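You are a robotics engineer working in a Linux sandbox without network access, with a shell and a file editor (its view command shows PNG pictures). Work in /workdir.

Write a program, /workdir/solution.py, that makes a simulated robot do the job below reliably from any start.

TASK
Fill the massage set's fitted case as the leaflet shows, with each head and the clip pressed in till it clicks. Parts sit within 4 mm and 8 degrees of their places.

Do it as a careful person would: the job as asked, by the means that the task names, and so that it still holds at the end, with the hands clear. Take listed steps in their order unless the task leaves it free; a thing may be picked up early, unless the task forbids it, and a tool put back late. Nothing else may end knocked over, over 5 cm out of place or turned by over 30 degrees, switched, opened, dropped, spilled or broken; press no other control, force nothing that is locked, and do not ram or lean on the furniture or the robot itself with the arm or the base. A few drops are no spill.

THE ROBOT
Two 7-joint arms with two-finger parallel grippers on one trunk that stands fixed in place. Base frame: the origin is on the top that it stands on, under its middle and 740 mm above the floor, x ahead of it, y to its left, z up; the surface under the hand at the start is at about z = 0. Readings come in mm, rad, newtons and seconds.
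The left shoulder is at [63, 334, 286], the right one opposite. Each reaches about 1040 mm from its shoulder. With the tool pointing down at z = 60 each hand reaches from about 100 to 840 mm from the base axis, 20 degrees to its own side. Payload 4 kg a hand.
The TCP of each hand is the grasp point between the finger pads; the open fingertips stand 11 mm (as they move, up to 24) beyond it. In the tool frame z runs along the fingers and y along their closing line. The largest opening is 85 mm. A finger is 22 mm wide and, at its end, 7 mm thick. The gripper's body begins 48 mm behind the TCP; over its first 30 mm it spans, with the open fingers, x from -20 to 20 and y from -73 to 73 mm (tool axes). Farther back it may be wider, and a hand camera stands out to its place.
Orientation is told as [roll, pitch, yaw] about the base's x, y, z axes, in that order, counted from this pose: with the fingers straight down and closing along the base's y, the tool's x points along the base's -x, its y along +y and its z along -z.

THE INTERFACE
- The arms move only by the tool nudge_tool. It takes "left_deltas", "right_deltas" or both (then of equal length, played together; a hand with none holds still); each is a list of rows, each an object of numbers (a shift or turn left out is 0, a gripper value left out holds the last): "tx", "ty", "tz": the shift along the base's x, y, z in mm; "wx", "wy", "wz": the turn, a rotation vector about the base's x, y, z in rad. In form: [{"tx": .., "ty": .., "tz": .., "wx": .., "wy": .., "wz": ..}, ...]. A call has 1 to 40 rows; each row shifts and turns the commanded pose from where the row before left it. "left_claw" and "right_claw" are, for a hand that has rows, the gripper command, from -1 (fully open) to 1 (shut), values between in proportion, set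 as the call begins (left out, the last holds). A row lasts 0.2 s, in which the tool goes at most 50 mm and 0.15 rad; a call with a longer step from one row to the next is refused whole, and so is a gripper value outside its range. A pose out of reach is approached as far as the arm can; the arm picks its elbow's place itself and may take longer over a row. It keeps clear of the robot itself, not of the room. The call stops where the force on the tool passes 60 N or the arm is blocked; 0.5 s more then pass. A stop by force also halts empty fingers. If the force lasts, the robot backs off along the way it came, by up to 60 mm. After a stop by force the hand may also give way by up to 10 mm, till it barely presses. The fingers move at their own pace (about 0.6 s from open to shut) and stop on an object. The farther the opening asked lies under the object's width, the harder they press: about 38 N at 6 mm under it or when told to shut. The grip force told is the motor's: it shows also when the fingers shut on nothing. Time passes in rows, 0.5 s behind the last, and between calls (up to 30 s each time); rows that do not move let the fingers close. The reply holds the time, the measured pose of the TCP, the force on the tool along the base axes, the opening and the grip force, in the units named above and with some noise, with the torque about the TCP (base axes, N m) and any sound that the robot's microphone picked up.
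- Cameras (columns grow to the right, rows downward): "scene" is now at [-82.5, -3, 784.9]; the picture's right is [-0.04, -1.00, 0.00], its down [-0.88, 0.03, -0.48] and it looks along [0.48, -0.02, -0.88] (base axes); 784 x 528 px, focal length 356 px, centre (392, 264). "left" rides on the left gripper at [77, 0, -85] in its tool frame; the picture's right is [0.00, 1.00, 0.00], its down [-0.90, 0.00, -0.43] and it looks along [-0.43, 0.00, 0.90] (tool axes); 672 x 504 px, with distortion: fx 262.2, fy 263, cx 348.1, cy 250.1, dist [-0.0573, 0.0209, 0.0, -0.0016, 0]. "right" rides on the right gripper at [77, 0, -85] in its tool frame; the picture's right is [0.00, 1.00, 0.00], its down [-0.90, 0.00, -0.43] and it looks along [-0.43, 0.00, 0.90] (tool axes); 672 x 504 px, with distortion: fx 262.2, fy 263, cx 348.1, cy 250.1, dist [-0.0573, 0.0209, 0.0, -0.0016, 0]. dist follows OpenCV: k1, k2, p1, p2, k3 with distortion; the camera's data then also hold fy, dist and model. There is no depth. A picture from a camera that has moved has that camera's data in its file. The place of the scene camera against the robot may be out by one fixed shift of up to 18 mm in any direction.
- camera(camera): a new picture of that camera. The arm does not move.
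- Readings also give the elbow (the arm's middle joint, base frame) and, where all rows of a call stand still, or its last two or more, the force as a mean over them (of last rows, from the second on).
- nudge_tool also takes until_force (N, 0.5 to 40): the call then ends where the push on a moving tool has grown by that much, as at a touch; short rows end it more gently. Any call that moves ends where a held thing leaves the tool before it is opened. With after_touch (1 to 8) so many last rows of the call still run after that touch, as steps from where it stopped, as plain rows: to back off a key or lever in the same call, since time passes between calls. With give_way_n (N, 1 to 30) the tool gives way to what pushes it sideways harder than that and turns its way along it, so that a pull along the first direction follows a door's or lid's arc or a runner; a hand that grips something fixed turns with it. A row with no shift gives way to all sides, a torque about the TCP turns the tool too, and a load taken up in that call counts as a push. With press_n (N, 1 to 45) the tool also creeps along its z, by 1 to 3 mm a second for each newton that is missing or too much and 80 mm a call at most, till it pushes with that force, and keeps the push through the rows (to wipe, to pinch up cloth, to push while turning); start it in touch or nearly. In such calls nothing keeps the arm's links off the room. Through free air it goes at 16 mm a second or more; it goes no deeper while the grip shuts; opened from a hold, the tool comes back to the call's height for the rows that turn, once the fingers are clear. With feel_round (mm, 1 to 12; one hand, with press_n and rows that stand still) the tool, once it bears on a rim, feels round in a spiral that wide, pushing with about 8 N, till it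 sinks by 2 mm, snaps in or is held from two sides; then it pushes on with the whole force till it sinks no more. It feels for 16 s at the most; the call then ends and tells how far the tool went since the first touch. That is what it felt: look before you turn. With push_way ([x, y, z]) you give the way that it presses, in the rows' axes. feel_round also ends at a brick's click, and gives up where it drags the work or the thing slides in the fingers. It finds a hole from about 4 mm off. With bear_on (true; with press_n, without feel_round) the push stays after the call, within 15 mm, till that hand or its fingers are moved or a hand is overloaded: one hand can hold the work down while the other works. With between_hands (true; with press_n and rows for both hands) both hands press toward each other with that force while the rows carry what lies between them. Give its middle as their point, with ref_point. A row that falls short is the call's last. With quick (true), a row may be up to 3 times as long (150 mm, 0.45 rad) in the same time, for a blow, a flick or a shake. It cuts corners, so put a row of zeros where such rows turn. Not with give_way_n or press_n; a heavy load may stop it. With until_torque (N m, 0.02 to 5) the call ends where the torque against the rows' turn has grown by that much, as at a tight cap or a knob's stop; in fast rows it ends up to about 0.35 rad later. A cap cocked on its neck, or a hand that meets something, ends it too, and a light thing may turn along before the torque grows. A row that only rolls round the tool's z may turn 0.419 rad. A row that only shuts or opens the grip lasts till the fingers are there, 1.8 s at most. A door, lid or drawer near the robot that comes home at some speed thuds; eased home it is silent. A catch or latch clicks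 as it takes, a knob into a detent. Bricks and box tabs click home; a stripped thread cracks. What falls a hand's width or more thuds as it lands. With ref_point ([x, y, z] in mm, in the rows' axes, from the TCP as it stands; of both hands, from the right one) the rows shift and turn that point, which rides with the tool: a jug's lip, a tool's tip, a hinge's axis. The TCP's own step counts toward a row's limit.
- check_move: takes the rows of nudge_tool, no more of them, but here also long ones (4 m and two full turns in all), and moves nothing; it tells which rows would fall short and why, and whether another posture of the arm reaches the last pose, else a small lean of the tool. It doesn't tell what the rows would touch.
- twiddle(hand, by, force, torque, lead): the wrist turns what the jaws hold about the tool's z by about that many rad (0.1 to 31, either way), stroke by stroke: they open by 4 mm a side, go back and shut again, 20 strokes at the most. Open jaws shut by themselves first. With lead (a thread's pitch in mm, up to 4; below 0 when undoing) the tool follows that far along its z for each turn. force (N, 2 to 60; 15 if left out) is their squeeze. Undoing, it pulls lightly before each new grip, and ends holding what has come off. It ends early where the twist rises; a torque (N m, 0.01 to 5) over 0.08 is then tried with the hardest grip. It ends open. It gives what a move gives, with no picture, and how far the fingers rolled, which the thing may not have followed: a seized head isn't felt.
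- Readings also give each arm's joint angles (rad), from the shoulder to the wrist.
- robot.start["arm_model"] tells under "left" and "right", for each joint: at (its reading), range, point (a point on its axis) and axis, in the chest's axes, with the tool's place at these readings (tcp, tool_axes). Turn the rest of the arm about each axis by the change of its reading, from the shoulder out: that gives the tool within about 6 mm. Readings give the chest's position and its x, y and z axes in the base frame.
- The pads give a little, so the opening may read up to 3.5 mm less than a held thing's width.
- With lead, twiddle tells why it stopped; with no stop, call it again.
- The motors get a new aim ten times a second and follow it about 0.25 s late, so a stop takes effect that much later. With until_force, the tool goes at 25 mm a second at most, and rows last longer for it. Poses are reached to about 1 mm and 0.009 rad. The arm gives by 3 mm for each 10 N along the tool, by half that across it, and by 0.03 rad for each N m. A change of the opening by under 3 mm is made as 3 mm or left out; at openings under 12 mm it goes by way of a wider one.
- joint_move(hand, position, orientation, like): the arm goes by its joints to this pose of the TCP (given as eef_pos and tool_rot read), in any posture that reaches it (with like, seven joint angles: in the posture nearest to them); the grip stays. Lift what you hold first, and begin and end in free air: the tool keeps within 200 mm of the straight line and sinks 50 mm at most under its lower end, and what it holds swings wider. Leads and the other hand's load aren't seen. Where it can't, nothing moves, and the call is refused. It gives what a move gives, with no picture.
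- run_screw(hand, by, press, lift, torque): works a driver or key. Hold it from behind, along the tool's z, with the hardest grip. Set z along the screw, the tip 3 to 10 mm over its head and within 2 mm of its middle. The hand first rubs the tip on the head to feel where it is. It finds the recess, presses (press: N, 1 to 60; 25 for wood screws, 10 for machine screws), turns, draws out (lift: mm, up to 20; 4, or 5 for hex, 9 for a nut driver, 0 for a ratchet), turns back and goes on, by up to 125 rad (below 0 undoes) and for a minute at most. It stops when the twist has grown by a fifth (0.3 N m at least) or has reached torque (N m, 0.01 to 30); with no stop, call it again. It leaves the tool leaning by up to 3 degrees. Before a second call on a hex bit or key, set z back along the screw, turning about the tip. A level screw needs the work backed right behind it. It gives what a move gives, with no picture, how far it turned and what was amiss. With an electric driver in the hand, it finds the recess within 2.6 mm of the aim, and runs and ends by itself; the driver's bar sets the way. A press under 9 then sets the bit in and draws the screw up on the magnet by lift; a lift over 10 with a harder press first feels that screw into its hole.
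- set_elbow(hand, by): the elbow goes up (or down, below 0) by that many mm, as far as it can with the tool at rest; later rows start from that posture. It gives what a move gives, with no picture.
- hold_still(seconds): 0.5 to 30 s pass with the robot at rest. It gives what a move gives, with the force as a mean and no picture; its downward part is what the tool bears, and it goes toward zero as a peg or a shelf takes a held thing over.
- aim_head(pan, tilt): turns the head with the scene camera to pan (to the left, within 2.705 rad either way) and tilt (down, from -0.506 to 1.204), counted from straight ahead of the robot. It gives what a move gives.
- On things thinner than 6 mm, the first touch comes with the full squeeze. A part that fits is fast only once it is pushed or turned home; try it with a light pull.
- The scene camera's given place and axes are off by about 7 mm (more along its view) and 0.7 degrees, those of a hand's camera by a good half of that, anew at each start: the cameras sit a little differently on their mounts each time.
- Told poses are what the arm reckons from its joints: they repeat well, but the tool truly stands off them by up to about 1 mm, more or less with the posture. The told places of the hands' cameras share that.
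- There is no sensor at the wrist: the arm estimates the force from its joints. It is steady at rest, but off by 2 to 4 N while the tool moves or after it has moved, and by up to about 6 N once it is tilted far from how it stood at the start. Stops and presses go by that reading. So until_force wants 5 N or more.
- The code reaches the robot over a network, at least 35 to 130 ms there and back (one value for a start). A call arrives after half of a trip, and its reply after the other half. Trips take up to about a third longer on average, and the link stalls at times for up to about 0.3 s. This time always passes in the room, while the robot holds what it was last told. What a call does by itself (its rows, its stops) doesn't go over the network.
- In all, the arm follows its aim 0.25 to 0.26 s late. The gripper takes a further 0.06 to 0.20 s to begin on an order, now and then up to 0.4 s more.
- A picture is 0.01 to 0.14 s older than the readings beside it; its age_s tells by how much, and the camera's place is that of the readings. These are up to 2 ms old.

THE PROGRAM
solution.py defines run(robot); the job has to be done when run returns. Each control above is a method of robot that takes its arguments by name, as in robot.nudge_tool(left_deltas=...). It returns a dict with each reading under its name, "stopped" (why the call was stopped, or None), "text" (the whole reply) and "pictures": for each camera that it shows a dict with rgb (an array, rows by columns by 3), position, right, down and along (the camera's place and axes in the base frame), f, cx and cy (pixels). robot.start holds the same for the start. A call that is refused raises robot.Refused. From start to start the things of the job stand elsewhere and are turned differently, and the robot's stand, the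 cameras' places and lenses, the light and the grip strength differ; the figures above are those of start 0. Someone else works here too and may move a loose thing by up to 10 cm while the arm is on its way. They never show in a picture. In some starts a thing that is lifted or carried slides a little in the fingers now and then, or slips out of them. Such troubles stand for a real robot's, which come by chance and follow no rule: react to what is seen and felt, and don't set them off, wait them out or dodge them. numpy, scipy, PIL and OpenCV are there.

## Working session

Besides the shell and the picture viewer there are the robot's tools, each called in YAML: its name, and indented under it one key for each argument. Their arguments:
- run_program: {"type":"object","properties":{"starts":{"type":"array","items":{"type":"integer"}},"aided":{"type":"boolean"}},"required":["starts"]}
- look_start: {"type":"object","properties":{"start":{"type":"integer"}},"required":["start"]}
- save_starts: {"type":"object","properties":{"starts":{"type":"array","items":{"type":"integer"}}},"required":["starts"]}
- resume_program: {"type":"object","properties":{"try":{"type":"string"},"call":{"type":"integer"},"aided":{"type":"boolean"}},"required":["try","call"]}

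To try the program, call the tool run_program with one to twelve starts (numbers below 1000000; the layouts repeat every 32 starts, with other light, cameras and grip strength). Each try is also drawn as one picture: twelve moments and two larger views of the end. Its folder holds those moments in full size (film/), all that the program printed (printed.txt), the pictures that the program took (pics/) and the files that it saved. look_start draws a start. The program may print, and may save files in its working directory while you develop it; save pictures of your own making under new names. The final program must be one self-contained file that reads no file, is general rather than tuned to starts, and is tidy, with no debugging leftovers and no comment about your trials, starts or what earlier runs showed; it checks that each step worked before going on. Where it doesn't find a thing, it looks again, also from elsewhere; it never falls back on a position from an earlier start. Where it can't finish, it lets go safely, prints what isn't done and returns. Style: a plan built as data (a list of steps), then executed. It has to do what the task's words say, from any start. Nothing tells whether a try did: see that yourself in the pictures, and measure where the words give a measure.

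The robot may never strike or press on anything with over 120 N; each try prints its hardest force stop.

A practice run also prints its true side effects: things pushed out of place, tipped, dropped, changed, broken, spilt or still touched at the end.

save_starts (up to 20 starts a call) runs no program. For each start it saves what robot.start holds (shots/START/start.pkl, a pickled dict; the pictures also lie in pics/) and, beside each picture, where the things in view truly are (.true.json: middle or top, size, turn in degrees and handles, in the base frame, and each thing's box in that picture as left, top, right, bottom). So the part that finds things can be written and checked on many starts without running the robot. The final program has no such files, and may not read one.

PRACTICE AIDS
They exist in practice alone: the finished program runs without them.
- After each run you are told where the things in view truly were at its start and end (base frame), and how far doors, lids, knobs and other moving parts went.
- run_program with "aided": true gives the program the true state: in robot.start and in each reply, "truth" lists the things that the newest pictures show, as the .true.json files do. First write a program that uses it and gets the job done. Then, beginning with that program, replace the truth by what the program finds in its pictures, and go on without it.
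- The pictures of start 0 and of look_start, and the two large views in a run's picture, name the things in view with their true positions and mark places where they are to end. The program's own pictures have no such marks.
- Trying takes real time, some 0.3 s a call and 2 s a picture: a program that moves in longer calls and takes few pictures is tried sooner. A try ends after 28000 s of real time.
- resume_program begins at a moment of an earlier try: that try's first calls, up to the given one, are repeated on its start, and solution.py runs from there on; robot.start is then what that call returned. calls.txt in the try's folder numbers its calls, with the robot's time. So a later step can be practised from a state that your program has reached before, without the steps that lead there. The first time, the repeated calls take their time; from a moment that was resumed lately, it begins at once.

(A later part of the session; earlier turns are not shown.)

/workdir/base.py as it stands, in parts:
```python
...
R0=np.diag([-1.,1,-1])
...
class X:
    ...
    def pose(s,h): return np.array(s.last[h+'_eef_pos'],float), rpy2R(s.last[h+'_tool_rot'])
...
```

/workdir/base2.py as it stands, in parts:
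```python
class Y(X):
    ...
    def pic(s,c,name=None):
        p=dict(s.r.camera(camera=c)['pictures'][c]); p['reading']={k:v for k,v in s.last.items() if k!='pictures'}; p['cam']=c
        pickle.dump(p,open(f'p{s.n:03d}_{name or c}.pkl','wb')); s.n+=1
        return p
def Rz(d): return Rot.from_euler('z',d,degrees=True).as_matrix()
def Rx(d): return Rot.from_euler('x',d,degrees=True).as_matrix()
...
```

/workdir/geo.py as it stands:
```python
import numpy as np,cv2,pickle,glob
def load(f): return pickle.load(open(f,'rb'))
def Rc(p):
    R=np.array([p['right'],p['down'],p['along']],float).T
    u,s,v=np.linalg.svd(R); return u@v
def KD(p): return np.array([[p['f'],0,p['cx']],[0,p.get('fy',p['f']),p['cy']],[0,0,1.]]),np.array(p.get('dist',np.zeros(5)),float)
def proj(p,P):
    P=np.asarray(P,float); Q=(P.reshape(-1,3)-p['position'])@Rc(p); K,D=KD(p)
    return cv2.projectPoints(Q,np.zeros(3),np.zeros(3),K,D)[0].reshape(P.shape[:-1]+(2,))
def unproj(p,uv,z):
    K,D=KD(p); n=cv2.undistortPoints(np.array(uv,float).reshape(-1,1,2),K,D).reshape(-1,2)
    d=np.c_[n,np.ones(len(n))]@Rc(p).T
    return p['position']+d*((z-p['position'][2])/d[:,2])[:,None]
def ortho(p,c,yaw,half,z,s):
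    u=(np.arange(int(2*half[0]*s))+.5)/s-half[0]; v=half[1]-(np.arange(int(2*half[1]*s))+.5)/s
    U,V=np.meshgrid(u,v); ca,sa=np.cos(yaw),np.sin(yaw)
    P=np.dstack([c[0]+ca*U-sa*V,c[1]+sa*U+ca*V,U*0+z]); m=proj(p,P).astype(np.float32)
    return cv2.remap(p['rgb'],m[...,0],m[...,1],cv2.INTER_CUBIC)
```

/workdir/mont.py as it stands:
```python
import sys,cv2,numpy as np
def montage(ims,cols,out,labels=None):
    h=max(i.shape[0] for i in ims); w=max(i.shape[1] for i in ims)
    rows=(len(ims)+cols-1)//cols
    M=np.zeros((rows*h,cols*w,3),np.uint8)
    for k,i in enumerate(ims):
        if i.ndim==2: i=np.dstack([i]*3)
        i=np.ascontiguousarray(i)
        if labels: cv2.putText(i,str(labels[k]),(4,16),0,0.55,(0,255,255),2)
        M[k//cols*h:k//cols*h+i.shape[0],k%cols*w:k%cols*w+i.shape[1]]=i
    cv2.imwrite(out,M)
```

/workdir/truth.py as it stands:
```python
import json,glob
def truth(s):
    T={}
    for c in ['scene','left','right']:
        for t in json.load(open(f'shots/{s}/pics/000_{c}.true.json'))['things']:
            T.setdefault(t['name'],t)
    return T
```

```bash
cd /workdir; ls runs/007_start1/*.pkl | xargs -n1 basename | tr '\n' ' '; python3 -c "
from mont import *
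from geo import *
fs=sorted(glob.glob('runs/007_start1/p0*.pkl'))
ims=[load(fs[i])['rgb'][...,::-1] for i in (12,13,14,15,16,17)]
montage(ims,3,'tmp/a.png')
"
```

```text
p000_case.pkl p001_case.pkl p002_case.pkl p003_case.pkl p004_case.pkl p005_case.pkl p006_case.pkl p007_case.pkl p008_case.pkl p009_case.pkl p010_case.pkl p011_case.pkl p012_pre.pkl p013_grip.pkl p014_lift.pkl p015_hoB.pkl p016_hoA.pkl p017_hoA.pkl p018_inB.pkl p019_inA.pkl p020_scene.pkl p021_ins.pkl p022_done.pkl p023_after.pkl p024_pre.pkl p025_grip.pkl p026_lift.pkl p027_hoB.pkl p028_hoA.pkl p029_hoA.pkl p030_inB.pkl p031_inA.pkl p032_scene.pkl p033_ins.pkl p034_done.pkl p035_after.pkl 
```

View /workdir/tmp/a.png

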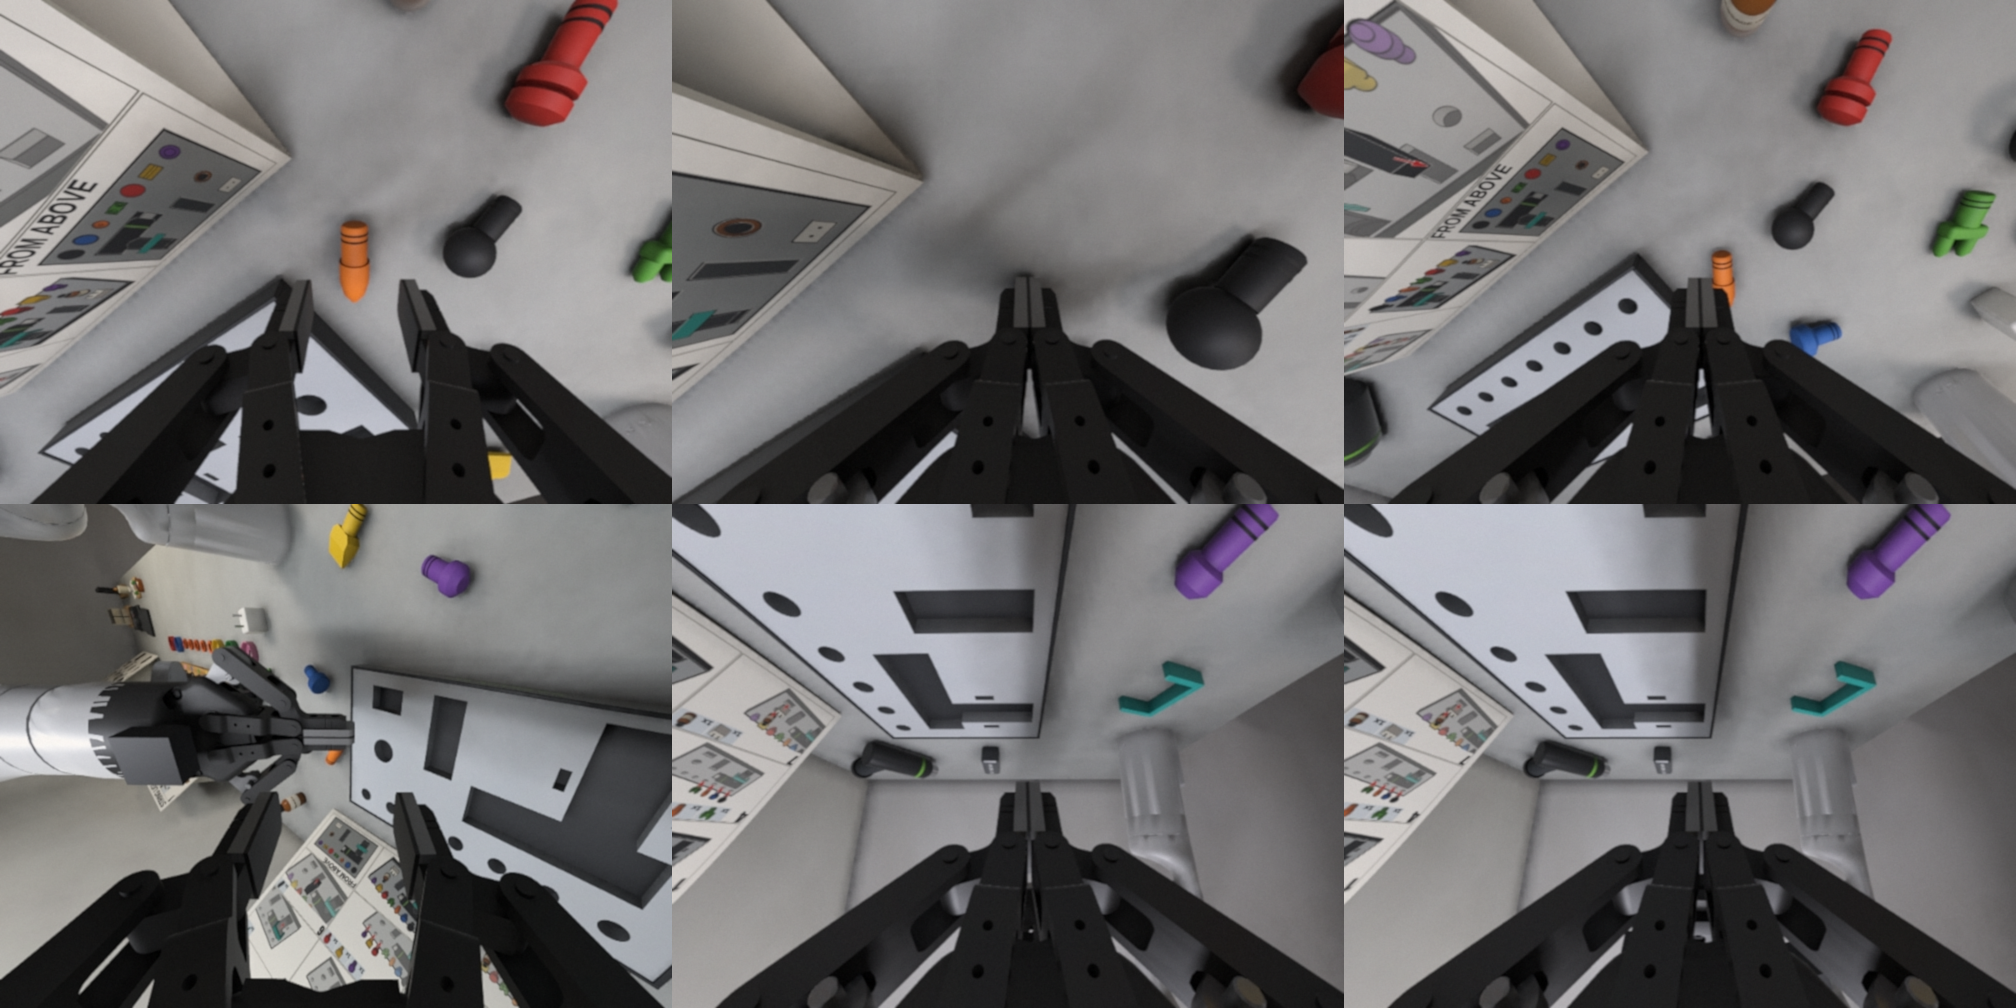

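```bash
cd /workdir
cat >> base2.py <<'E'
class Z(Y):
    def __init__(s,robot):
        Y.__init__(s,robot); s.aim={h:s.pose(h) for h in s.K}
    def jm(s,h,p,R):
        Y.jm(s,h,p,R); s.aim[h]=(np.array(p,float),R)
    def rows(s,h,p,R,v=45,w=0.14):
        p0,Ra=s.aim[h]; d=np.array(p)-p0; rv=Rot.from_matrix(R@Ra.T).as_rotvec()
        n=max(1,int(np.ceil(max(np.linalg.norm(d)/v,np.linalg.norm(rv)/w))))
        return [dict(zip(['tx','ty','tz','wx','wy','wz'],map(float,np.r_[d,rv]/n)))]*n
    def go(s,h,p,R,**k):
        r=X.go(s,h,p,R,**k); s.aim[h]=s.pose(h) if r['stopped'] else (np.array(p,float),R)
        ex=[l for l in r['text'].split('\n') if not l.startswith(('left_','right_','clock','chest','head pan','left joints','right joints','stopped'))]
        if ex: print('   TEXT',ex)
        return r
    def tru(s,n):
        for t in s.last['truth']:
            if t['name']==n: return t
E
cat > exp5.py <<'E'
def run(robot):
    x=Z(robot); robot.aim_head(pan=0,tilt=1.1)
    def hand(name,off,hole,flip,s0,dy=0):
        while True:
            x.pic('scene'); x.go('right',*x.aim['right']); t=x.tru(name); d=Rz(t['yaw']+off)@[1.,0,0]
            R=Rz(t['yaw']+off+180*flip)@R0
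            g=np.array(t['centre'])+d*(t['size'][2]/2-10); g[2]=26
            x.jm('right',g+[0,0,80],R); x.go('right',g+[0,0,80],R,claw=0.); x.pic('right','pre')
            x.go('right',g,R,v=20); x.pic('right','down'); x.go('right',g,R); t2=x.tru(name); print(t,t2)
            if t2 and np.allclose(t2['centre'],t['centre'],atol=2): break
            x.go('right',g+[0,0,130],R); x.jm('right',[300,-400,250],R0)
        x.go('right',g,R,claw=1.); x.pic('right','grip'); x.go('right',g+[0,0,130],R); x.pic('right','lift')
        RA=Rx(45)@Rz(-90+180*flip)@R0; RB=Rx(-45)@Rz(90)@R0 if False else Rx(-45)@R0; H=np.array([300,0,180.])
        x.jm('right',H,RA)
        end=H+RA@[10 if flip else -10,0,26-t['centre'][2]]
        pb=end+RB@[0,0,-s0-23]
        x.jm('left',pb+RB@[0,0,-60],RB); x.go('left',pb+RB@[0,0,-60],RB,claw=-0.1); x.pic('left','hoB'); x.pic('right','hoA')
        print(robot.check_move(left_deltas=x.rows('left',pb,RB,5))['text'])
        x.go('left',pb,RB,v=15); x.pic('right','hoA'); x.go('left',pb,RB,claw=1.); print(x.last['left_grasp_force'],x.last['right_force'])
        x.go('right',H,RA,claw=-.3); x.go('right',H+RA@[0,0,-50],RA); x.pic('left','inB'); x.pic('right','inA')
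        x.jm('right',[300,-300,250],R0)
        RI=Rz(90)@R0; c=np.array([370+85,70+150-50*hole+dy,30+s0+23.])
        x.jm('left',c+[0,0,60],RI); x.go('left',c+[0,0,6],RI,v=15); x.pic('left','ins')
        for k in range(16):
            x.go('left',c-[0,0,2*k],RI,v=2)
            if x.last['left_force'][2]>35 or 'click' in x.last['text']: break
        x.pic('left','done')
        p,_=x.pose('left'); x.go('left',p,RI,claw=-.1); x.go('left',p+[0,0,80],RI); x.pic('left','after');x.go('left',*x.aim['left']); print(x.tru(name))
    hand('cushion head',0,4,0,31)
    hand('fork head',90,3,1,32)
E
cat base.py kin0.py base2.py exp5.py > solution.py
```

```text
(no output)
```

run_program:
  starts: [1]
  aided: true

```text
start 1: the program ran to its end; ended at 165 s after 93 calls; force stops 0; side effects: none; picture: runs/008_start1/film.png
truly, at the start (base frame, mm): fitted case middle [370.0, 70.0, 15.0], turned -90.0 degrees; display massage gun middle [566.0, 426.0, 24.0], turned 125.0 degrees; battery pack middle [347.0, 408.0, 18.0], turned 177.0 degrees; charger middle [195.0, -405.0, 32.0], turned -170.0 degrees; oil bottle middle [587.0, -310.0, 38.0], turned -146.0 degrees; ball head middle [427.0, -271.0, 16.0], turned -74.0 degrees; flat head middle [286.0, -222.0, 15.0], turned -42.0 degrees; bullet head middle [463.0, -180.0, 12.0], turned -36.0 degrees; fork head middle [323.0, -397.0, 10.0], turned -124.0 degrees; cushion head middle [500.0, -352.0, 18.0], turned -54.0 degrees; wedge head middle [98.0, -146.0, 11.0], turned 48.0 degrees; dome head middle [156.0, -4.0, 14.0], turned -116.0 degrees; holding clip middle [115.0, 160.0, 10.0], turned -109.0 degrees; leaflet middle [649.0, 18.0, 133.0], turned -90.0 degrees; bulb cage middle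 [365.0, -475.0, 38.0], turned -90.0 degrees; bulb cage middle [365.0, -565.0, 38.0], turned -90.0 degrees
truly, at the end (base frame, mm): fitted case middle [370.0, 70.0, 15.0], turned -90.0 degrees; display massage gun middle [566.0, 426.0, 24.0], turned 125.0 degrees; battery pack middle [347.0, 408.0, 18.0], turned 177.0 degrees; charger middle [195.0, -405.0, 32.0], turned -170.0 degrees; oil bottle middle [587.0, -310.0, 38.0], turned -146.0 degrees; ball head middle [427.0, -271.0, 16.0], turned -74.0 degrees; flat head middle [286.0, -222.0, 15.0], turned -42.0 degrees; bullet head middle [463.0, -180.0, 12.0], turned -36.0 degrees; fork head middle [420.0, 71.0, 38.0], turned -102.0 degrees; cushion head middle [457.0, 27.0, 51.0], turned 6.0 degrees; wedge head middle [98.0, -146.0, 11.0], turned 48.0 degrees; dome head middle [156.0, -4.0, 14.0], turned -116.0 degrees; holding clip middle [115.0, 160.0, 10.0], turned -109.0 degrees; leaflet middle [649.0, 18.0, 133.0], turned -90.0 degrees; bulb cage middle [365.0, -475.0, 38.0], turned -90.0 degrees; pink shade middle [265.0, -475.0, 9.0], turned -90.0 degrees
 0.1] [ 0.  0. -0.] F [-0.4, -1.8, 1.8] gap 46.4 None t 120.7
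every row is in reach
go left [300.   43.1 200.5] err [ 0.2 -0.4  0.1] [ 0.    0.01 -0.  ] F [-0.7, -0.3, 1.6] gap 46.4 None t 122.8
go left [300.   43.1 200.5] err [0.4 0.1 0.4] [ 0.    0.01 -0.  ] F [-1.0, 0.6, 1.4] gap 18.4 None t 124.3
35.8 [1.7, -0.4, -0.1]
go right [300.   0. 180.] err [0.1 0.5 0.1] [0. 0. 0.] F [2.3, 0.9, -0.2] gap 55.1 None t 125.6
go right [300.  -35.4 215.4] err [ 0.1 -0.5 -0.2] [ 0. -0. -0.] F [1.0, 2.2, 0.3] gap 55.1 None t 126.6
jm right [ 300 -300  250] [-1.29  0.5  -1.9   2.11  0.5   1.24  2.32] None
jm left [455.  70. 145.] [ 0.44  0.57 -0.21  1.65  0.14  0.93  0.87] None
go left [455.  70.  91.] err [0.9 1.5 0.8] [ 0.01 -0.    0.01] F [0.3, 2.4, 5.4] gap 18.1 None t 150.9
go left [455.  70.  85.] err [1.9 3.5 3.5] [ 0.01 -0.01  0.01] F [0.3, 5.9, 10.1] gap 18.1 None t 152.3
go left [455.  70.  83.] err [2.  4.1 4.3] [ 0.01 -0.01  0.01] F [-0.1, 7.5, 11.7] gap 18.1 None t 153.1
go left [455.  70.  81.] err [0.8 2.  1.8] [ 0.01 -0.    0.01] F [-0.8, 3.0, 7.2] gap 18.1 None t 154.0
go left [455.  70.  79.] err [0.7 1.8 3.8] [ 0.01 -0.    0.01] F [-1.2, 3.6, 10.4] gap 18.1 None t 154.9
go left [455.  70.  77.] err [0.8 1.5 5.8] [ 0.01 -0.    0.01] F [-2.1, 4.4, 14.2] gap 18.1 None t 155.7
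go left [455.  70.  75.] err [0.6 1.5 7.9] [ 0.01 -0.01  0.01] F [-3.1, 5.2, 18.3] gap 18.1 None t 156.6
go left [455.  70.  73.] err [0.9 1.4 9.8] [ 0.01 -0.01  0.01] F [-3.9, 4.6, 21.8] gap 18.1 None t 157.4
go left [455.  70.  71.] err [ 1.5  0.9 11.7] [ 0.01 -0.01  0.01] F [-4.7, 5.3, 25.3] gap 18.1 None t 158.3
go left [455.  70.  69.] err [ 1.7  0.7 13.7] [ 0.01 -0.01  0.01] F [-4.7, 5.9, 29.0] gap 18.1 None t 159.1
go left [455.  70.  67.] err [ 2.   0.4 15.7] [ 0.01 -0.01  0.01] F [-5.5, 6.5, 32.8] gap 18.1 None t 160.0
go left [455.  70.  65.] err [ 2.1  0.  17.5] [ 0.   -0.01  0.01] F [-5.7, 5.7, 34.3] gap 18.1 None t 160.8
go left [455.  70.  63.] err [ 2.3 -0.4 19.3] [ 0.   -0.01  0.01] F [-5.8, 6.7, 37.6] gap 18.1 None t 161.7
go left [457.3  69.6  82.3] err [-0.7  0.1 -0.1] [ 0. -0. -0.] F [-0.4, -0.9, 1.0] gap 46.7 None t 163.2
go left [457.3  69.6 162.3] err [-0.3  0.2  0.7] [-0. -0. -0.] F [0.6, -1.5, -0.5] gap 46.7 None t 164.2
go left [457.3  69.6 162.3] err [-0.1  0.5 -0.2] [ 0.  0. -0.] F [0.7, -1.4, 0.0] gap 46.7 None t 165.2
{'name': 'fork head', 'centre': [420.0, 71.0, 38.0], 'size': [36.0, 20.0, 66.0], 'yaw': -102.0, 'tilt': 94, 'foot_top_z': [25.0, 50.0]}
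```

```bash
cd /workdir; cat $(ls -d runs/* | tail -1)/printed.txt | cut -c1-330 | head -52
```

```text
go right [ 459.6 -432.8  330.5] err [0.1 0.1 0. ] [0. 0. 0.] F [0.0, 0.0, 0.0] gap 85.3 None t 2.1
jm right [ 511. -367.  106.] [ 0.14  0.59  0.33  1.79 -0.25  0.81  2.51] None
go right [ 511.2 -367.4  106. ] err [-0.2 -0.  -0.2] [-0.  0.  0.] F [2.1, 2.0, -1.7] gap 42.4 None t 18.5
go right [ 511.2 -367.4   26. ] err [0.3 0.2 0.5] [-0.  0.  0.] F [2.6, 0.3, 1.0] gap 42.4 None t 20.1
go right [ 511.2 -367.4   26. ] err [0.4 0.2 0.3] [-0.  0.  0.] F [2.7, -0.1, 0.9] gap 42.4 None t 21.1
{'name': 'cushion head', 'centre': [500.0, -352.0, 18.0], 'size': [35.0, 35.0, 58.0], 'yaw': -54.0, 'tilt': 90, 'foot_top_z': [0.0, 35.0]} {'name': 'cushion head', 'centre': [500.0, -352.0, 18.0], 'size': [35.0, 35.0, 58.0], 'yaw': -54.0, 'tilt': 90, 'foot_top_z': [0.0, 35.0]}
go right [ 511.2 -367.4   26. ] err [0.4 0.2 0.3] [-0.  0.  0.] F [2.8, 0.0, 1.1] gap 20.0 None t 22.6
go right [ 511.2 -367.4  156. ] err [-0.1  0.2  0.4] [-0.  0.  0.] F [3.0, 2.2, -1.7] gap 20.0 None t 24.0
jm right [300.   0. 180.] [ 0.23  0.34 -0.25  2.38 -1.52  0.61  2.51] None
jm left [300.  79. 248.] [-0.31  0.11 -0.47  2.33 -1.03  0.88 -2.54] None
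go left [300.   79.2 247.9] err [ 0.  -0.3  0.3] [ 0. -0.  0.] F [-1.4, -2.1, 2.4] gap 47.2 None t 45.3
every row is in reach
go left [300.   36.8 205.5] err [-0.4  0.   0.1] [ 0. -0. -0.] F [-1.0, -0.2, 1.8] gap 47.2 None t 47.4
go left [300.   36.8 205.5] err [-0.2  0.3 -0.5] [ 0. -0.  0.] F [-2.3, 1.9, 1.9] gap 34.8 None t 48.8
36.0 [0.1, -1.2, -1.4]
go right [300.   0. 180.] err [-0.2 -0.3 -0.1] [-0.  0. -0.] F [0.5, 0.6, -0.2] gap 55.1 None t 50.0
go right [300.  -35.4 215.4] err [ 0.2 -0.3 -0.3] [ 0. -0. -0.] F [1.4, 3.0, -2.0] gap 55.1 None t 51.1
jm right [ 300 -300  250] [-1.29  0.5  -1.9   2.11  0.5   1.24  2.32] None
jm left [455.  20. 144.] [ 0.56  0.62 -0.17  1.55  0.12  0.98  0.81] None
go left [455.  20.  90.] err [ 0.1 -0.2 -0.1] [ 0. -0.  0.] F [0.0, -0.2, 2.0] gap 34.8 None t 71.7
go left [455.  20.  84.] err [ 0.1 -0.1  0. ] [ 0. -0.  0.] F [-1.1, -0.8, 3.3] gap 34.8 None t 73.1
go left [455.  20.  82.] err [ 0.1 -0.3 -0.4] [ 0. -0.  0.] F [-0.4, -1.3, 2.4] gap 34.8 None t 74.0
go left [455.  20.  80.] err [ 0.4 -0.5  1.5] [ 0.   -0.01  0.  ] F [-1.2, -0.6, 5.5] gap 34.8 None t 74.8
go left [455.  20.  78.] err [ 0.4 -0.6  3.5] [ 0.   -0.01  0.  ] F [-2.1, 0.2, 8.4] gap 34.8 None t 75.7
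go left [455.  20.  76.] err [ 0.5 -0.6  5.5] [ 0.   -0.01  0.  ] F [-3.0, -0.3, 11.5] gap 34.8 None t 76.5
go left [455.  20.  74.] err [ 0.4 -0.8  7.4] [ 0.   -0.01  0.  ] F [-3.0, 1.7, 14.8] gap 34.8 None t 77.3
go left [455.  20.  72.] err [ 0.6 -0.8  9.4] [ 0.   -0.01  0.  ] F [-5.0, 1.4, 18.8] gap 34.8 None t 78.2
go left [455.  20.  70.] err [ 0.6 -0.6 11.3] [ 0. -0.  0.] F [-4.6, 2.0, 22.2] gap 34.8 None t 79.0
go left [455.  20.  68.] err [ 0.7 -0.7 13.3] [ 0. -0.  0.] F [-5.7, 2.6, 25.6] gap 34.8 None t 79.9
go left [455.  20.  66.] err [ 0.9 -1.  15.3] [ 0. -0.  0.] F [-6.6, 3.3, 29.2] gap 34.8 None t 80.7
go left [455.  20.  64.] err [ 1.6 -1.5 17.3] [-0. -0.  0.] F [-7.3, 4.0, 32.7] gap 34.8 None t 81.6
go left [455.  20.  62.] err [ 1.7 -1.7 19.1] [-0.01 -0.01  0.  ] F [-7.1, 3.7, 35.4] gap 34.8 None t 82.4
go left [456.7  18.3  81.1] err [ 0.1  0.2 -0.5] [0. 0. 0.] F [0.8, 0.3, 0.5] gap 46.4 None t 83.4
go left [456.7  18.3 161.1] err [0.1 0.2 0.1] [0. 0. 0.] F [-0.4, 0.4, -1.1] gap 46.4 None t 84.4
go left [456.7  18.3 161.1] err [ 0.2  0.2 -0.2] [0. 0. 0.] F [-0.8, 0.8, -0.9] gap 46.4 None t 85.5
{'name': 'cushion head', 'centre': [455.0, 29.0, 50.0], 'size': [35.0, 35.0, 58.0], 'yaw': 6.0, 'tilt': 26, 'foot_top_z': [14.0, 86.0]}
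go right [ 300. -300.  250.] err [ 0.   0.  -0.4] [-0.  0. -0.] F [2.3, 1.8, -0.7] gap 55.1 None t 86.5
jm right [ 342. -410.  106.] [-0.86  0.43 -0.75  2.26  0.51  0.62 -0.86] None
go right [ 342.1 -409.9  106. ] err [0.1 0.1 0. ] [ 0. -0.  0.] F [2.8, 0.3, 1.3] gap 43.2 None t 97.3
go right [ 342.1 -409.9   26. ] err [-0.7  0.1 -0.3] [0.   0.   0.01] F [2.7, 0.9, -1.4] gap 43.2 None t 98.9
go right [ 342.1 -409.9   26. ] err [-0.6 -0.1  0.2] [-0. -0.  0.] F [2.6, 0.5, -1.8] gap 43.2 None t 99.9
{'name': 'fork head', 'centre': [323.0, -397.0, 10.0], 'size': [36.0, 20.0, 66.0], 'yaw': -124.0, 'tilt': 94, 'foot_top_z': [-3.0, 22.0]} {'name': 'fork head', 'centre': [323.0, -397.0, 10.0], 'size': [36.0, 20.0, 66.0], 'yaw': -124.0, 'tilt': 94, 'foot_top_z': [-3.0, 22.0]}
go right [ 342.1 -409.9   26. ] err [-0.6 -0.1  0.1] [-0. -0.  0.] F [2.6, 0.6, -1.8] gap 20.0 None t 101.1
go right [ 342.1 -409.9  156. ] err [-0.5  0.5 -0.2] [0. 0. 0.] F [4.3, 1.3, -1.0] gap 20.0 None t 102.7
jm right [300.   0. 180.] [-0.03  0.39 -0.57  2.38 -1.5   0.48 -0.64] None
jm left [300.  86. 243.] [-0.07  0.11 -0.18  2.35 -1.05  0.92 -2.49] None
go left [300.   85.6 242.9] err [ 0.3 -0.4  0.1] [ 0.  0. -0.] F [-0.4, -1.8, 1.8] gap 46.4 None t 120.7
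every row is in reach
go left [300.   43.1 200.5] err [ 0.2 -0.4  0.1] [ 0.    0.01 -0.  ] F [-0.7, -0.3, 1.6] gap 46.4 None t 122.8
go left [300.   43.1 200.5] err [0.4 0.1 0.4] [ 0.    0.01 -0.  ] F [-1.0, 0.6, 1.4] gap 18.4 None t 124.3
35.8 [1.7, -0.4, -0.1]
go right [300.   0. 180.] err [0.1 0.5 0.1] [0. 0. 0.] F [2.3, 0.9, -0.2] gap 55.1 None t 125.6
```

```bash
cd /workdir; ls runs/008_start1/*.pkl | xargs -n1 basename | tr '\n' ' '; python3 -c "
from mont import *
from geo import *
fs=sorted(glob.glob('runs/008_start1/p0*.pkl'))
ims=[load(fs[i])['rgb'][110:430,140:560,::-1] for i in (3,5,6,7,8,9,10,11,16,18,19,20,21,22,23,24)]
montage(ims,4,'tmp/a.png',[f.split('/')[-1] for f in [fs[i] for i in (3,5,6,7,8,9,10,11,16,18,19,20,21,22,23,24)]])
"
```

```text
p000_scene.pkl p001_pre.pkl p002_down.pkl p003_grip.pkl p004_lift.pkl p005_hoB.pkl p006_hoA.pkl p007_hoA.pkl p008_inB.pkl p009_inA.pkl p010_ins.pkl p011_done.pkl p012_after.pkl p013_scene.pkl p014_pre.pkl p015_down.pkl p016_grip.pkl p017_lift.pkl p018_hoB.pkl p019_hoA.pkl p020_hoA.pkl p021_inB.pkl p022_inA.pkl p023_ins.pkl p024_done.pkl p025_after.pkl 
```

View /workdir/tmp/a.png

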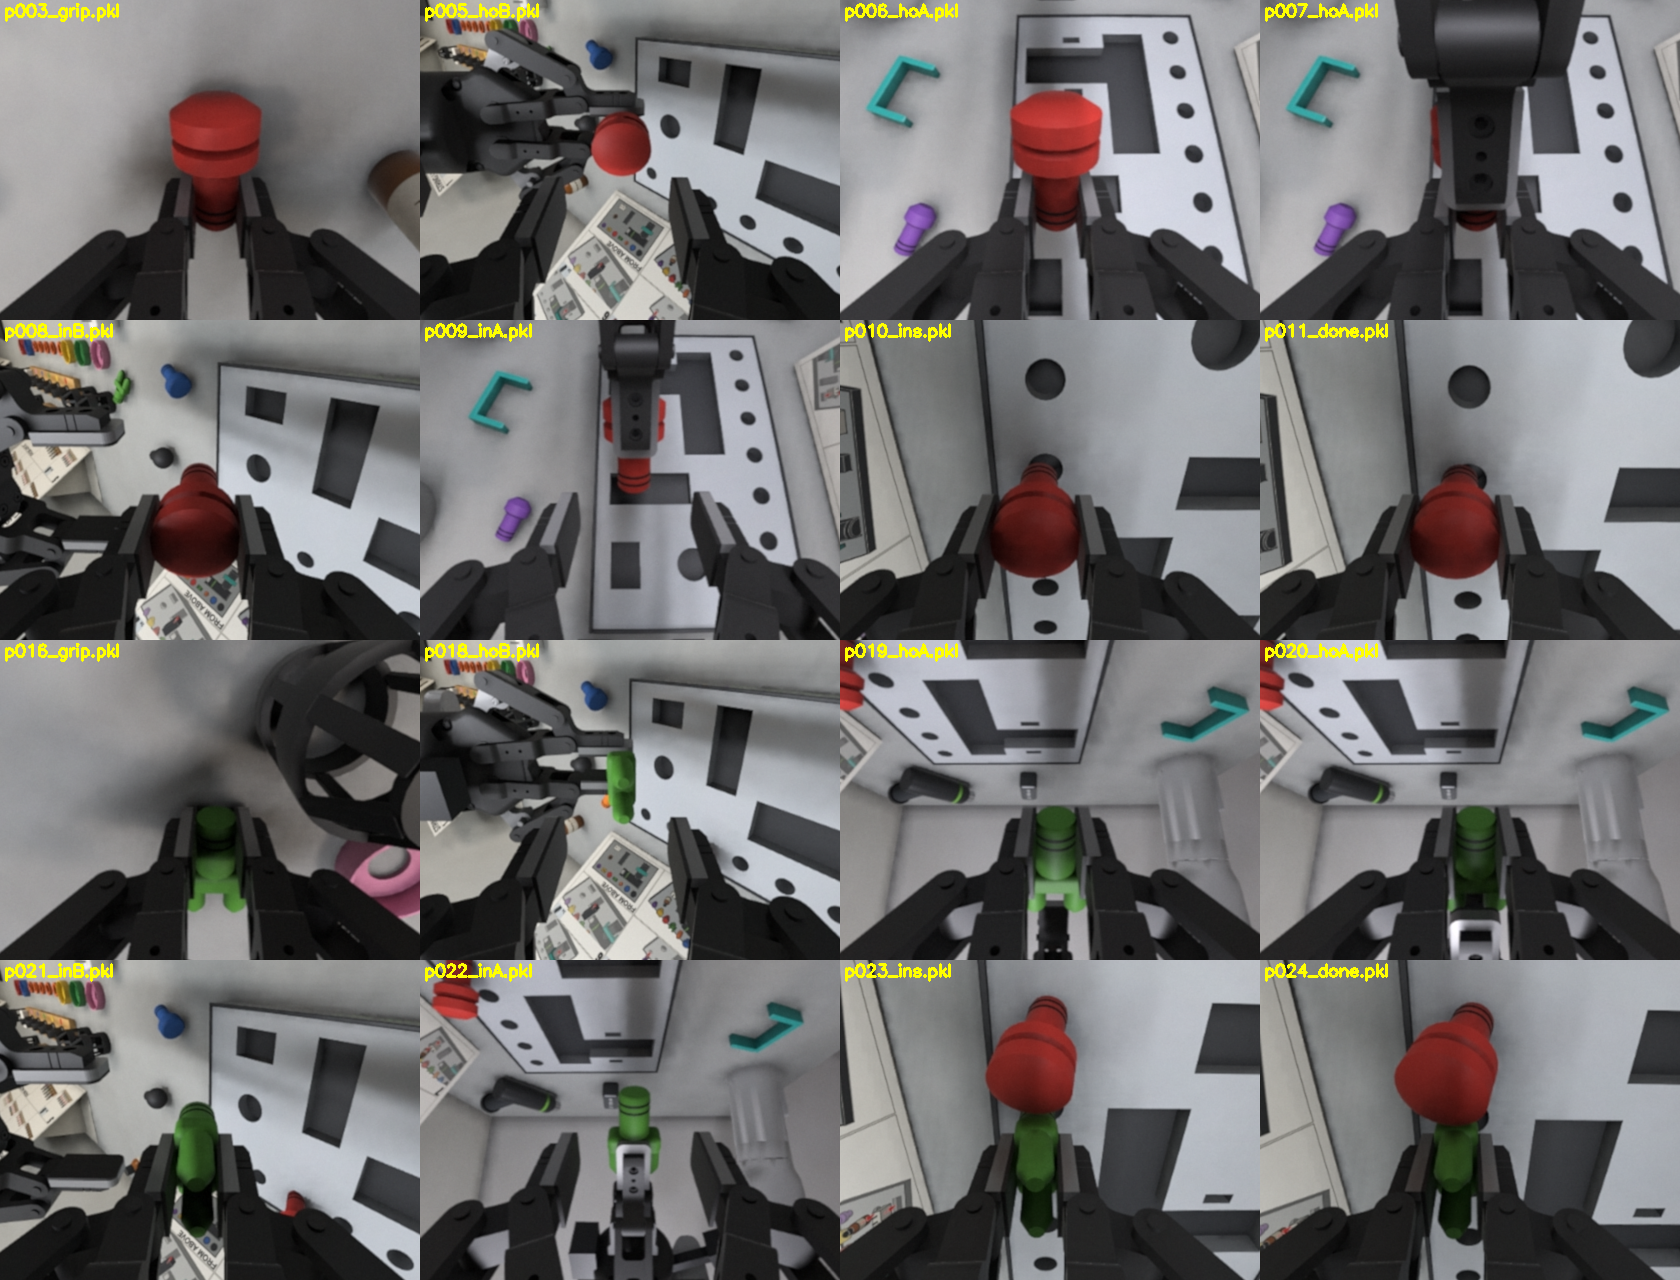

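```bash
cd /workdir
python3 -c "
from geo import *
from scipy.spatial.transform import Rotation as Rot
R0=np.diag([-1.,1,-1])
M=[];t=[]
for s in range(22):
    d=load(f'shots/{s}/start.pkl')
    for h in('left','right'):
        p=d['pictures'][h]; R=Rot.from_euler('xyz',d[h+'_tool_rot']).as_matrix()@R0
        M.append(Rot.from_matrix(R.T@Rc(p)@Rot.from_euler('z',-90,degrees=True).as_matrix()).as_rotvec()); t.append(R.T@(p['position']-d[h+'_eef_pos']))
        if s<3: print(p['f'],p['fy'],p['cx'],p['cy'],p['dist'])
print(np.mean(M,0),np.std(M,0),np.mean(t,0),np.std(t,0))
p=load('runs/007_start1/p000_case.pkl')
im=ortho(p,(370,70),-np.pi/2,(200,125),30,4)
g=cv2.cvtColor(im,cv2.COLOR_RGB2GRAY)
n,l,st,c=cv2.connectedComponentsWithStats((g<125).astype(np.uint8))
for s_ in st[1:]:
    if s_[4]>200: print('u %.1f %.1f v %.1f %.1f'%(s_[0]/4-200,(s_[0]+s_[2])/4-200,125-(s_[1]+s_[3])/4,125-s_[1]/4),s_[4]/16)
n,l,st,c=cv2.connectedComponentsWithStats((g>125).astype(np.uint8))
for s_ in st[1:]:
    if s_[4]>200: print('L u %.1f %.1f v %.1f %.1f'%(s_[0]/4-200,(s_[0]+s_[2])/4-200,125-(s_[1]+s_[3])/4,125-s_[1]/4),s_[4]/16)
def runs(a,o,sg):
    i=np.nonzero(np.diff((a<125).astype(int)))[0]; return np.round(o+sg*(i+1)/4,1)
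for v in (20,-20,-45): print('row',v,runs(g[int((125-v)*4)],-200,1))
for u in (-60,-110): print('col',u,runs(g[:,int((u+200)*4)],125,-1))
"
```

```text
262.2 263.0 348.1 250.1 [-0.0573  0.0209  0.     -0.0016  0.    ]
262.2 263.0 348.1 250.1 [-0.0573  0.0209  0.     -0.0016  0.    ]
262.2 263.0 348.1 250.1 [-0.0573  0.0209  0.     -0.0016  0.    ]
262.2 263.0 348.1 250.1 [-0.0573  0.0209  0.     -0.0016  0.    ]
262.2 263.0 348.1 250.1 [-0.0573  0.0209  0.     -0.0016  0.    ]
262.2 263.0 348.1 250.1 [-0.0573  0.0209  0.     -0.0016  0.    ]
[ 1.06289411e-04 -4.44753068e-01 -2.79879497e-05] [0.00090466 0.00087623 0.00107733] [ 7.68410723e+01 -1.19712602e-02 -8.46942299e+01] [0.40963941 0.4151725  0.37733518]
u -196.8 200.0 v -122.8 125.0 14151.0
u -164.2 -142.8 v 73.2 94.8 367.4375
u -58.5 -36.8 v 72.8 95.0 384.5
u 46.5 68.2 v 72.2 94.0 375.1875
u 152.0 173.0 v 71.5 92.5 341.25
u -159.8 4.0 v -106.5 46.2 13891.0625
u 116.0 150.8 v -25.0 10.0 952.0625
u 26.8 66.5 v -101.8 -3.5 3848.5
u -155.2 -145.5 v -58.8 -36.5 213.0625
u -78.2 -68.8 v -59.0 -37.0 207.0
u 108.2 157.8 v -99.5 -66.5 1608.75
L u -200.0 200.0 v -125.0 125.0 2541.375
L u 97.5 112.5 v 118.5 125.0 25.9375
L u 180.2 200.0 v 116.2 125.0 149.0
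L u -189.0 196.2 v -117.5 114.0 60692.0625
row 20 [-194.8 -188.  -159.5    3.8  196. ]
row -20 [-194.8 -188.2 -138.2  -85.2   27.    66.2  121.5  145.2  196. ]
row -45 [-195.  -188.8 -155.2 -145.5 -138.2  -85.5  -78.2  -68.8   26.8   66.2
  196.2]
col -60 [ 111.5   45.8   -7.  -116.  -121.8]
col -110 [  78.2   46.  -106.2 -116.  -121.8]
```

```bash
cd /workdir; cat > ba.py <<'E'
from geo import *
from scipy.spatial.transform import Rotation as Rot
from scipy.optimize import least_squares
np.set_printoptions(precision=2,suppress=True,linewidth=200)
P=[load(f) for f in sorted(glob.glob('runs/007_start1/p0*_case.pkl'))]
G=dict(h0=-150,hd=50,hv=83,hr=10.3,gu0=-153,gu1=2,gv0=-3,gv1=47,gh0=-133,gh1=-83,gv2=-98,bu0=23,bu1=60,bv0=-94,bv1=0,ou=125,ov=-3,orr=16.5,cu0=101,cu1=148,cv0=-91,cv1=-60,s0=-145,s1=-72,sv=-42,sw=4.5,sh=10.5,iu=187,iv=112,rz=30)
names=list(G); g0=np.array([G[k] for k in names],float)
def feats(g):
    d=dict(zip(names,g)); out=[]
    def circ(u,v,r):
        a=np.linspace(0,2*np.pi,24,endpoint=False); n=np.c_[np.cos(a),np.sin(a),0*a]; out.append(np.c_[[u,v,30]+r*n,n])
    def poly(V,z=30,sg=1,k=8):
        V=np.array(V,float)
        for a,b in zip(V,np.roll(V,-1,0)):
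            t=np.linspace(.2,.8,k)[:,None]; e=(b-a)/np.linalg.norm(b-a); out.append(np.c_[a+t*(b-a),np.full(k,z),np.tile([sg*e[1],-sg*e[0],0],(k,1))])
    rect=lambda a,b,c,e:[(a,c),(b,c),(b,e),(a,e)]
    for i in range(7): circ(d['h0']+i*d['hd'],d['hv'],d['hr'])
    circ(d['ou'],d['ov'],d['orr'])
    poly([(d['gu0'],d['gv0']),(d['gh0'],d['gv0']),(d['gh0'],d['gv2']),(d['gh1'],d['gv2']),(d['gh1'],d['gv0']),(d['gu1'],d['gv0']),(d['gu1'],d['gv1']),(d['gu0'],d['gv1'])])
    poly(rect(d['bu0'],d['bu1'],d['bv0'],d['bv1'])); poly(rect(d['cu0'],d['cu1'],d['cv0'],d['cv1']))
    for s in('s0','s1'): poly(rect(d[s]-d['sw'],d[s]+d['sw'],d['sv']-d['sh'],d['sv']+d['sh']),k=4)
    poly(rect(-d['iu'],d['iu'],-d['iv'],d['iv']),d['rz'],-1,20)
    return np.vstack(out)
def cam(k,x):
    p=dict(P[k]); c=0 if k<6 else 1; m=x[3+8*c:11+8*c]; R=Rc(p); v=x[19+6*k:25+6*k]
    p['position']=p['position']+R@m[:3]+v[:3]; R=Rot.from_rotvec(v[3:]/1000).as_matrix()@R@Rot.from_rotvec(m[3:6]/1000).as_matrix()
    p['right'],p['down'],p['along']=R.T; p['f']*=1+m[6]/1000; p['fy']*=1+m[6]/1000
    return p,m[7]
def world(F,x):
    R=Rot.from_euler('z',-np.pi/2+x[2]/1000).as_matrix(); return F[:,:3]@R.T+[370+x[0],70+x[1],0],F[:,3:]@R.T
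x=np.r_[np.zeros(19+72),g0]
for it,L in enumerate((9,7,5,3,2.5,2,2)):
    obs=[]
    for k,p in enumerate(P):
        c,_=cam(k,x); W,N=world(feats(x[91:]),x); uv=proj(c,W); T=np.cross([0,0,1],N); t=proj(c,W+T*.1)-uv; n=np.c_[t[:,1],-t[:,0]]; n/=np.linalg.norm(n,axis=1)[:,None]
        n*=np.sign(((proj(c,W+N*.1)-uv)*n).sum(1))[:,None]
        g=cv2.GaussianBlur(p['rgb'].astype(np.float32).mean(2),(0,0),.6); s=np.arange(-L-1,L+1.01,.25); m=(uv[:,None]+n[:,None]*s[:,None]).astype(np.float32)
        pr=cv2.remap(g,m[...,0],m[...,1],cv2.INTER_CUBIC); d=pr[:,6:]-pr[:,:-6]; i=d[:,1:-1].argmax(1)+1; r=np.arange(len(i)); a,b,cc=d[r,i-1],d[r,i],d[r,i+1]
        off=s[i+3]+.25*np.clip(.5*(a-cc)/(a-2*b+cc-1e-9),-1,1)
        fing=(uv[:,1]>275)&(np.abs(uv[:,0]-345)>75-(uv[:,1]-275)*.1)|(uv[:,1]>400)
        ok=(b>14)&~fing&(uv.min(1)>6)&(uv[:,0]<665)&((W-c['position'])@c['along']>40)&(np.abs(off)<L)
        obs.append((ok,uv[ok]+n[ok]*off[ok,None],n[ok]))
    def res(x):
        W,N=world(feats(x[91:]),x); out=[]
        for k,(ok,e,n) in enumerate(obs):
            c,b=cam(k,x); out.append((((proj(c,W[ok])-e)*n).sum(1)+b)/.3)
        return np.r_[np.concatenate(out),x[19:91]/np.tile([.05,.05,.05,.15,.15,.15],12),(x[91:]-g0)/(5 if it>1 else .1),x[:19]/30]
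    r=least_squares(res,x,loss='soft_l1',max_nfev=6); x=r.x
    print(it,np.median(np.abs(r.fun))*.3,sum(o[0].sum() for o in obs))
print('case',x[:3]); print(x[3:19].reshape(2,8)); print(x[19:91].reshape(12,6)); print({k:round(float(v),2) for k,v in zip(names,x[91:])})
pickle.dump([cam(k,x)[0] for k in range(12)],open('tmp/cal007.pkl','wb')); np.save('tmp/x007.npy',x)
E
python3 ba.py
```

```text
0 2.3425736249114912 2877
1 1.0047421071493203 3066
2 0.5380502621902201 3265
3 0.24511275577257804 3293
4 0.12889343996559677 3322
5 0.12257763748940326 3327
6 0.12028424502296578 3327
case [ 0.2  -0.06 -0.84]
[[ 5.31  0.29  8.35 -4.78 -3.21 -4.92 -0.49 -0.36]
 [-1.6   1.57 -3.56 -3.33 -7.    5.72  0.79 -0.41]]
[[-0.52 -0.07  0.13 -0.44  0.47 -0.05]
 [ 0.09 -0.06 -0.28 -0.01 -0.08  0.  ]
 [-0.07  0.01 -0.    0.03  0.07 -0.05]
 [-0.33 -0.46 -0.01 -0.4   0.1   0.02]
 [ 0.46 -0.26  0.04 -0.88 -0.19  0.03]
 [ 0.87 -0.03  0.04 -0.5  -0.27  0.06]
 [-0.46  0.02  0.05  0.05  0.27  0.02]
 [-0.1   0.02  0.02  0.12  0.05 -0.12]
 [ 0.07  0.02 -0.09  0.03 -0.02  0.01]
 [ 0.26  1.11 -0.05  1.69 -0.9   0.12]
 [-1.18  0.22  0.06  0.41  0.44  0.04]
 [ 0.66  0.13  0.05  1.08 -1.02 -0.05]]
{'h0': -153.19, 'hd': 51.07, 'hv': 82.09, 'hr': 10.33, 'gu0': -158.92, 'gu1': -0.41, 'gv0': -5.62, 'gv1': 45.64, 'gh0': -137.77, 'gh1': -86.58, 'gv2': -101.7, 'bu0': 21.9, 'bu1': 60.11, 'bv0': -96.69, 'bv1': -1.53, 'ou': 125.16, 'ov': -5.04, 'orr': 17.17, 'cu0': 101.02, 'cu1': 149.15, 'cv0': -94.14, 'cv1': -62.12, 's0': -149.2, 's1': -75.09, 'sv': -45.11, 'sw': 4.61, 'sh': 10.67, 'iu': 185.96, 'iv': 110.81, 'rz': 30.12}
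```

```bash
cd /workdir
python3 -c "
from mont import *
from geo import *
from truth import *
import json
ims=[];lab=[]
for s in range(22):
    d=load(f'shots/{s}/start.pkl'); t=truth(s)['leaflet']; a=np.radians(t['yaw']); u=np.array([np.cos(a),np.sin(a),0]); b=np.cross([0,0,1],u)
    U,V=np.meshgrid(np.arange(-90,230,1.),np.arange(110,-10,-1.))
    W=np.array([*t['centre'][:2],0])-b*96+U[...,None]*u+V[...,None]*(b*.454+[0,0,.89])
    p=d['pictures']['left']; m=proj(p,W).astype(np.float32); ims.append(cv2.remap(p['rgb'],m[...,0],m[...,1],cv2.INTER_CUBIC)[...,::-1]); lab.append(s)
montage(ims,5,'tmp/a.png',lab)
S={}
for s in range(22):
    d=load(f'shots/{s}/start.pkl')
    for c in('scene','left','right'):
        im=d['pictures'][c]['rgb'].astype(np.float32); px=im[:300,::2].reshape(-1,3); px=px[px.mean(1)>70]; ch=np.median(px/px.mean(1,keepdims=True),0); L=np.median(px.mean(1))
        im=im/ch/L; hsv=cv2.cvtColor(im.astype(np.float32),cv2.COLOR_RGB2HSV)
        S.setdefault('L'+c,[]).append([L,*ch*100])
        for t in json.load(open(f'shots/{s}/pics/000_{c}.true.json'))['things']:
            if 'box' not in t: continue
            l,tp,r,b=t['box']; q=hsv[tp:b,l:r].reshape(-1,3); n=t['name']
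            if len(q)<100: continue
            if n.split()[0] in('ball','battery','display','bulb'): q=q[q[:,2]<.55]
            elif n=='charger': q=q[q[:,2]>np.percentile(q[:,2],80)]
            else: q=q[q[:,1]>.35]
            if len(q)>30: q=q.copy(); q[:,0]=(q[:,0]+30)%360-30; S.setdefault(n,[]).append(np.median(q,0)*[1,100,100])
np.set_printoptions(precision=0,suppress=True,linewidth=200)
for n,v in S.items(): print(n,len(v),*np.percentile(v,[0,10,50,90,100],axis=0).T)
"
```

```text
Lscene 22 [111. 124. 144. 161. 206.] [ 95.  97. 103. 107. 113.] [ 99. 100. 101. 102. 103.] [ 89.  92.  96. 101. 104.]
fitted case 21 [ 21.  23. 169. 199. 269.] [42. 44. 53. 70. 72.] [  3.  11.  42.  84. 109.]
display massage gun 23 [ 27. 198. 207. 218. 221.] [ 3.  5.  7.  9. 11.] [28. 29. 32. 35. 37.]
battery pack 43 [ 47. 202. 211. 217. 222.] [ 3.  4.  6.  9. 15.] [26. 33. 38. 43. 49.]
charger 40 [  0.  14. 205. 264. 283.] [0. 1. 2. 8. 9.] [ 17. 128. 149. 165. 180.]
oil bottle 49 [24. 25. 25. 26. 27.] [51. 56. 61. 65. 67.] [54. 58. 62. 71. 95.]
ball head 41 [ 25. 197. 219. 233. 250.] [ 3.  3.  4.  7. 11.] [23. 26. 29. 32. 34.]
bullet head 50 [22. 23. 23. 24. 25.] [64. 68. 71. 74. 75.] [ 96. 113. 121. 139. 159.]
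fork head 48 [ 99. 101. 103. 104. 106.] [47. 49. 52. 55. 57.] [ 64.  72.  88.  96. 107.]
cushion head 55 [1. 2. 2. 3. 3.] [61. 64. 67. 70. 72.] [ 79.  87.  95. 105. 110.]
wedge head 42 [45. 45. 46. 49. 54.] [58. 65. 71. 75. 77.] [ 90. 123. 137. 151. 205.]
dome head 44 [266. 268. 270. 272. 273.] [46. 48. 49. 51. 52.] [66. 77. 88. 96. 98.]
holding clip 33 [174. 176. 178. 180. 180.] [38. 45. 55. 60. 63.] [ 27.  50.  77. 104. 110.]
leaflet 60 [  3.  29.  43. 167. 196.] [40. 43. 46. 54. 60.] [10. 19. 60. 72. 83.]
bulb cage 63 [ 27.  62. 176. 217. 238.] [ 2.  3.  4.  8. 12.] [13. 24. 29. 35. 42.]
pink shade 12 [-28. -27. -24. -18. 324.] [37. 38. 40. 46. 46.] [ 74.  80.  84. 105. 111.]
Lleft 22 [109. 121. 134. 154. 177.] [ 97.  97. 100. 104. 108.] [ 99. 100. 101. 103. 103.] [ 91.  94.  97. 103. 104.]
Lright 22 [112. 130. 146. 161. 175.] [ 96.  97. 102. 105. 121.] [ 98.  99. 101. 102. 102.] [ 81.  95.  97. 102. 103.]
flat head 56 [217. 218. 218. 219. 219.] [59. 62. 64. 67. 68.] [ 61.  77.  87.  96. 118.]
```

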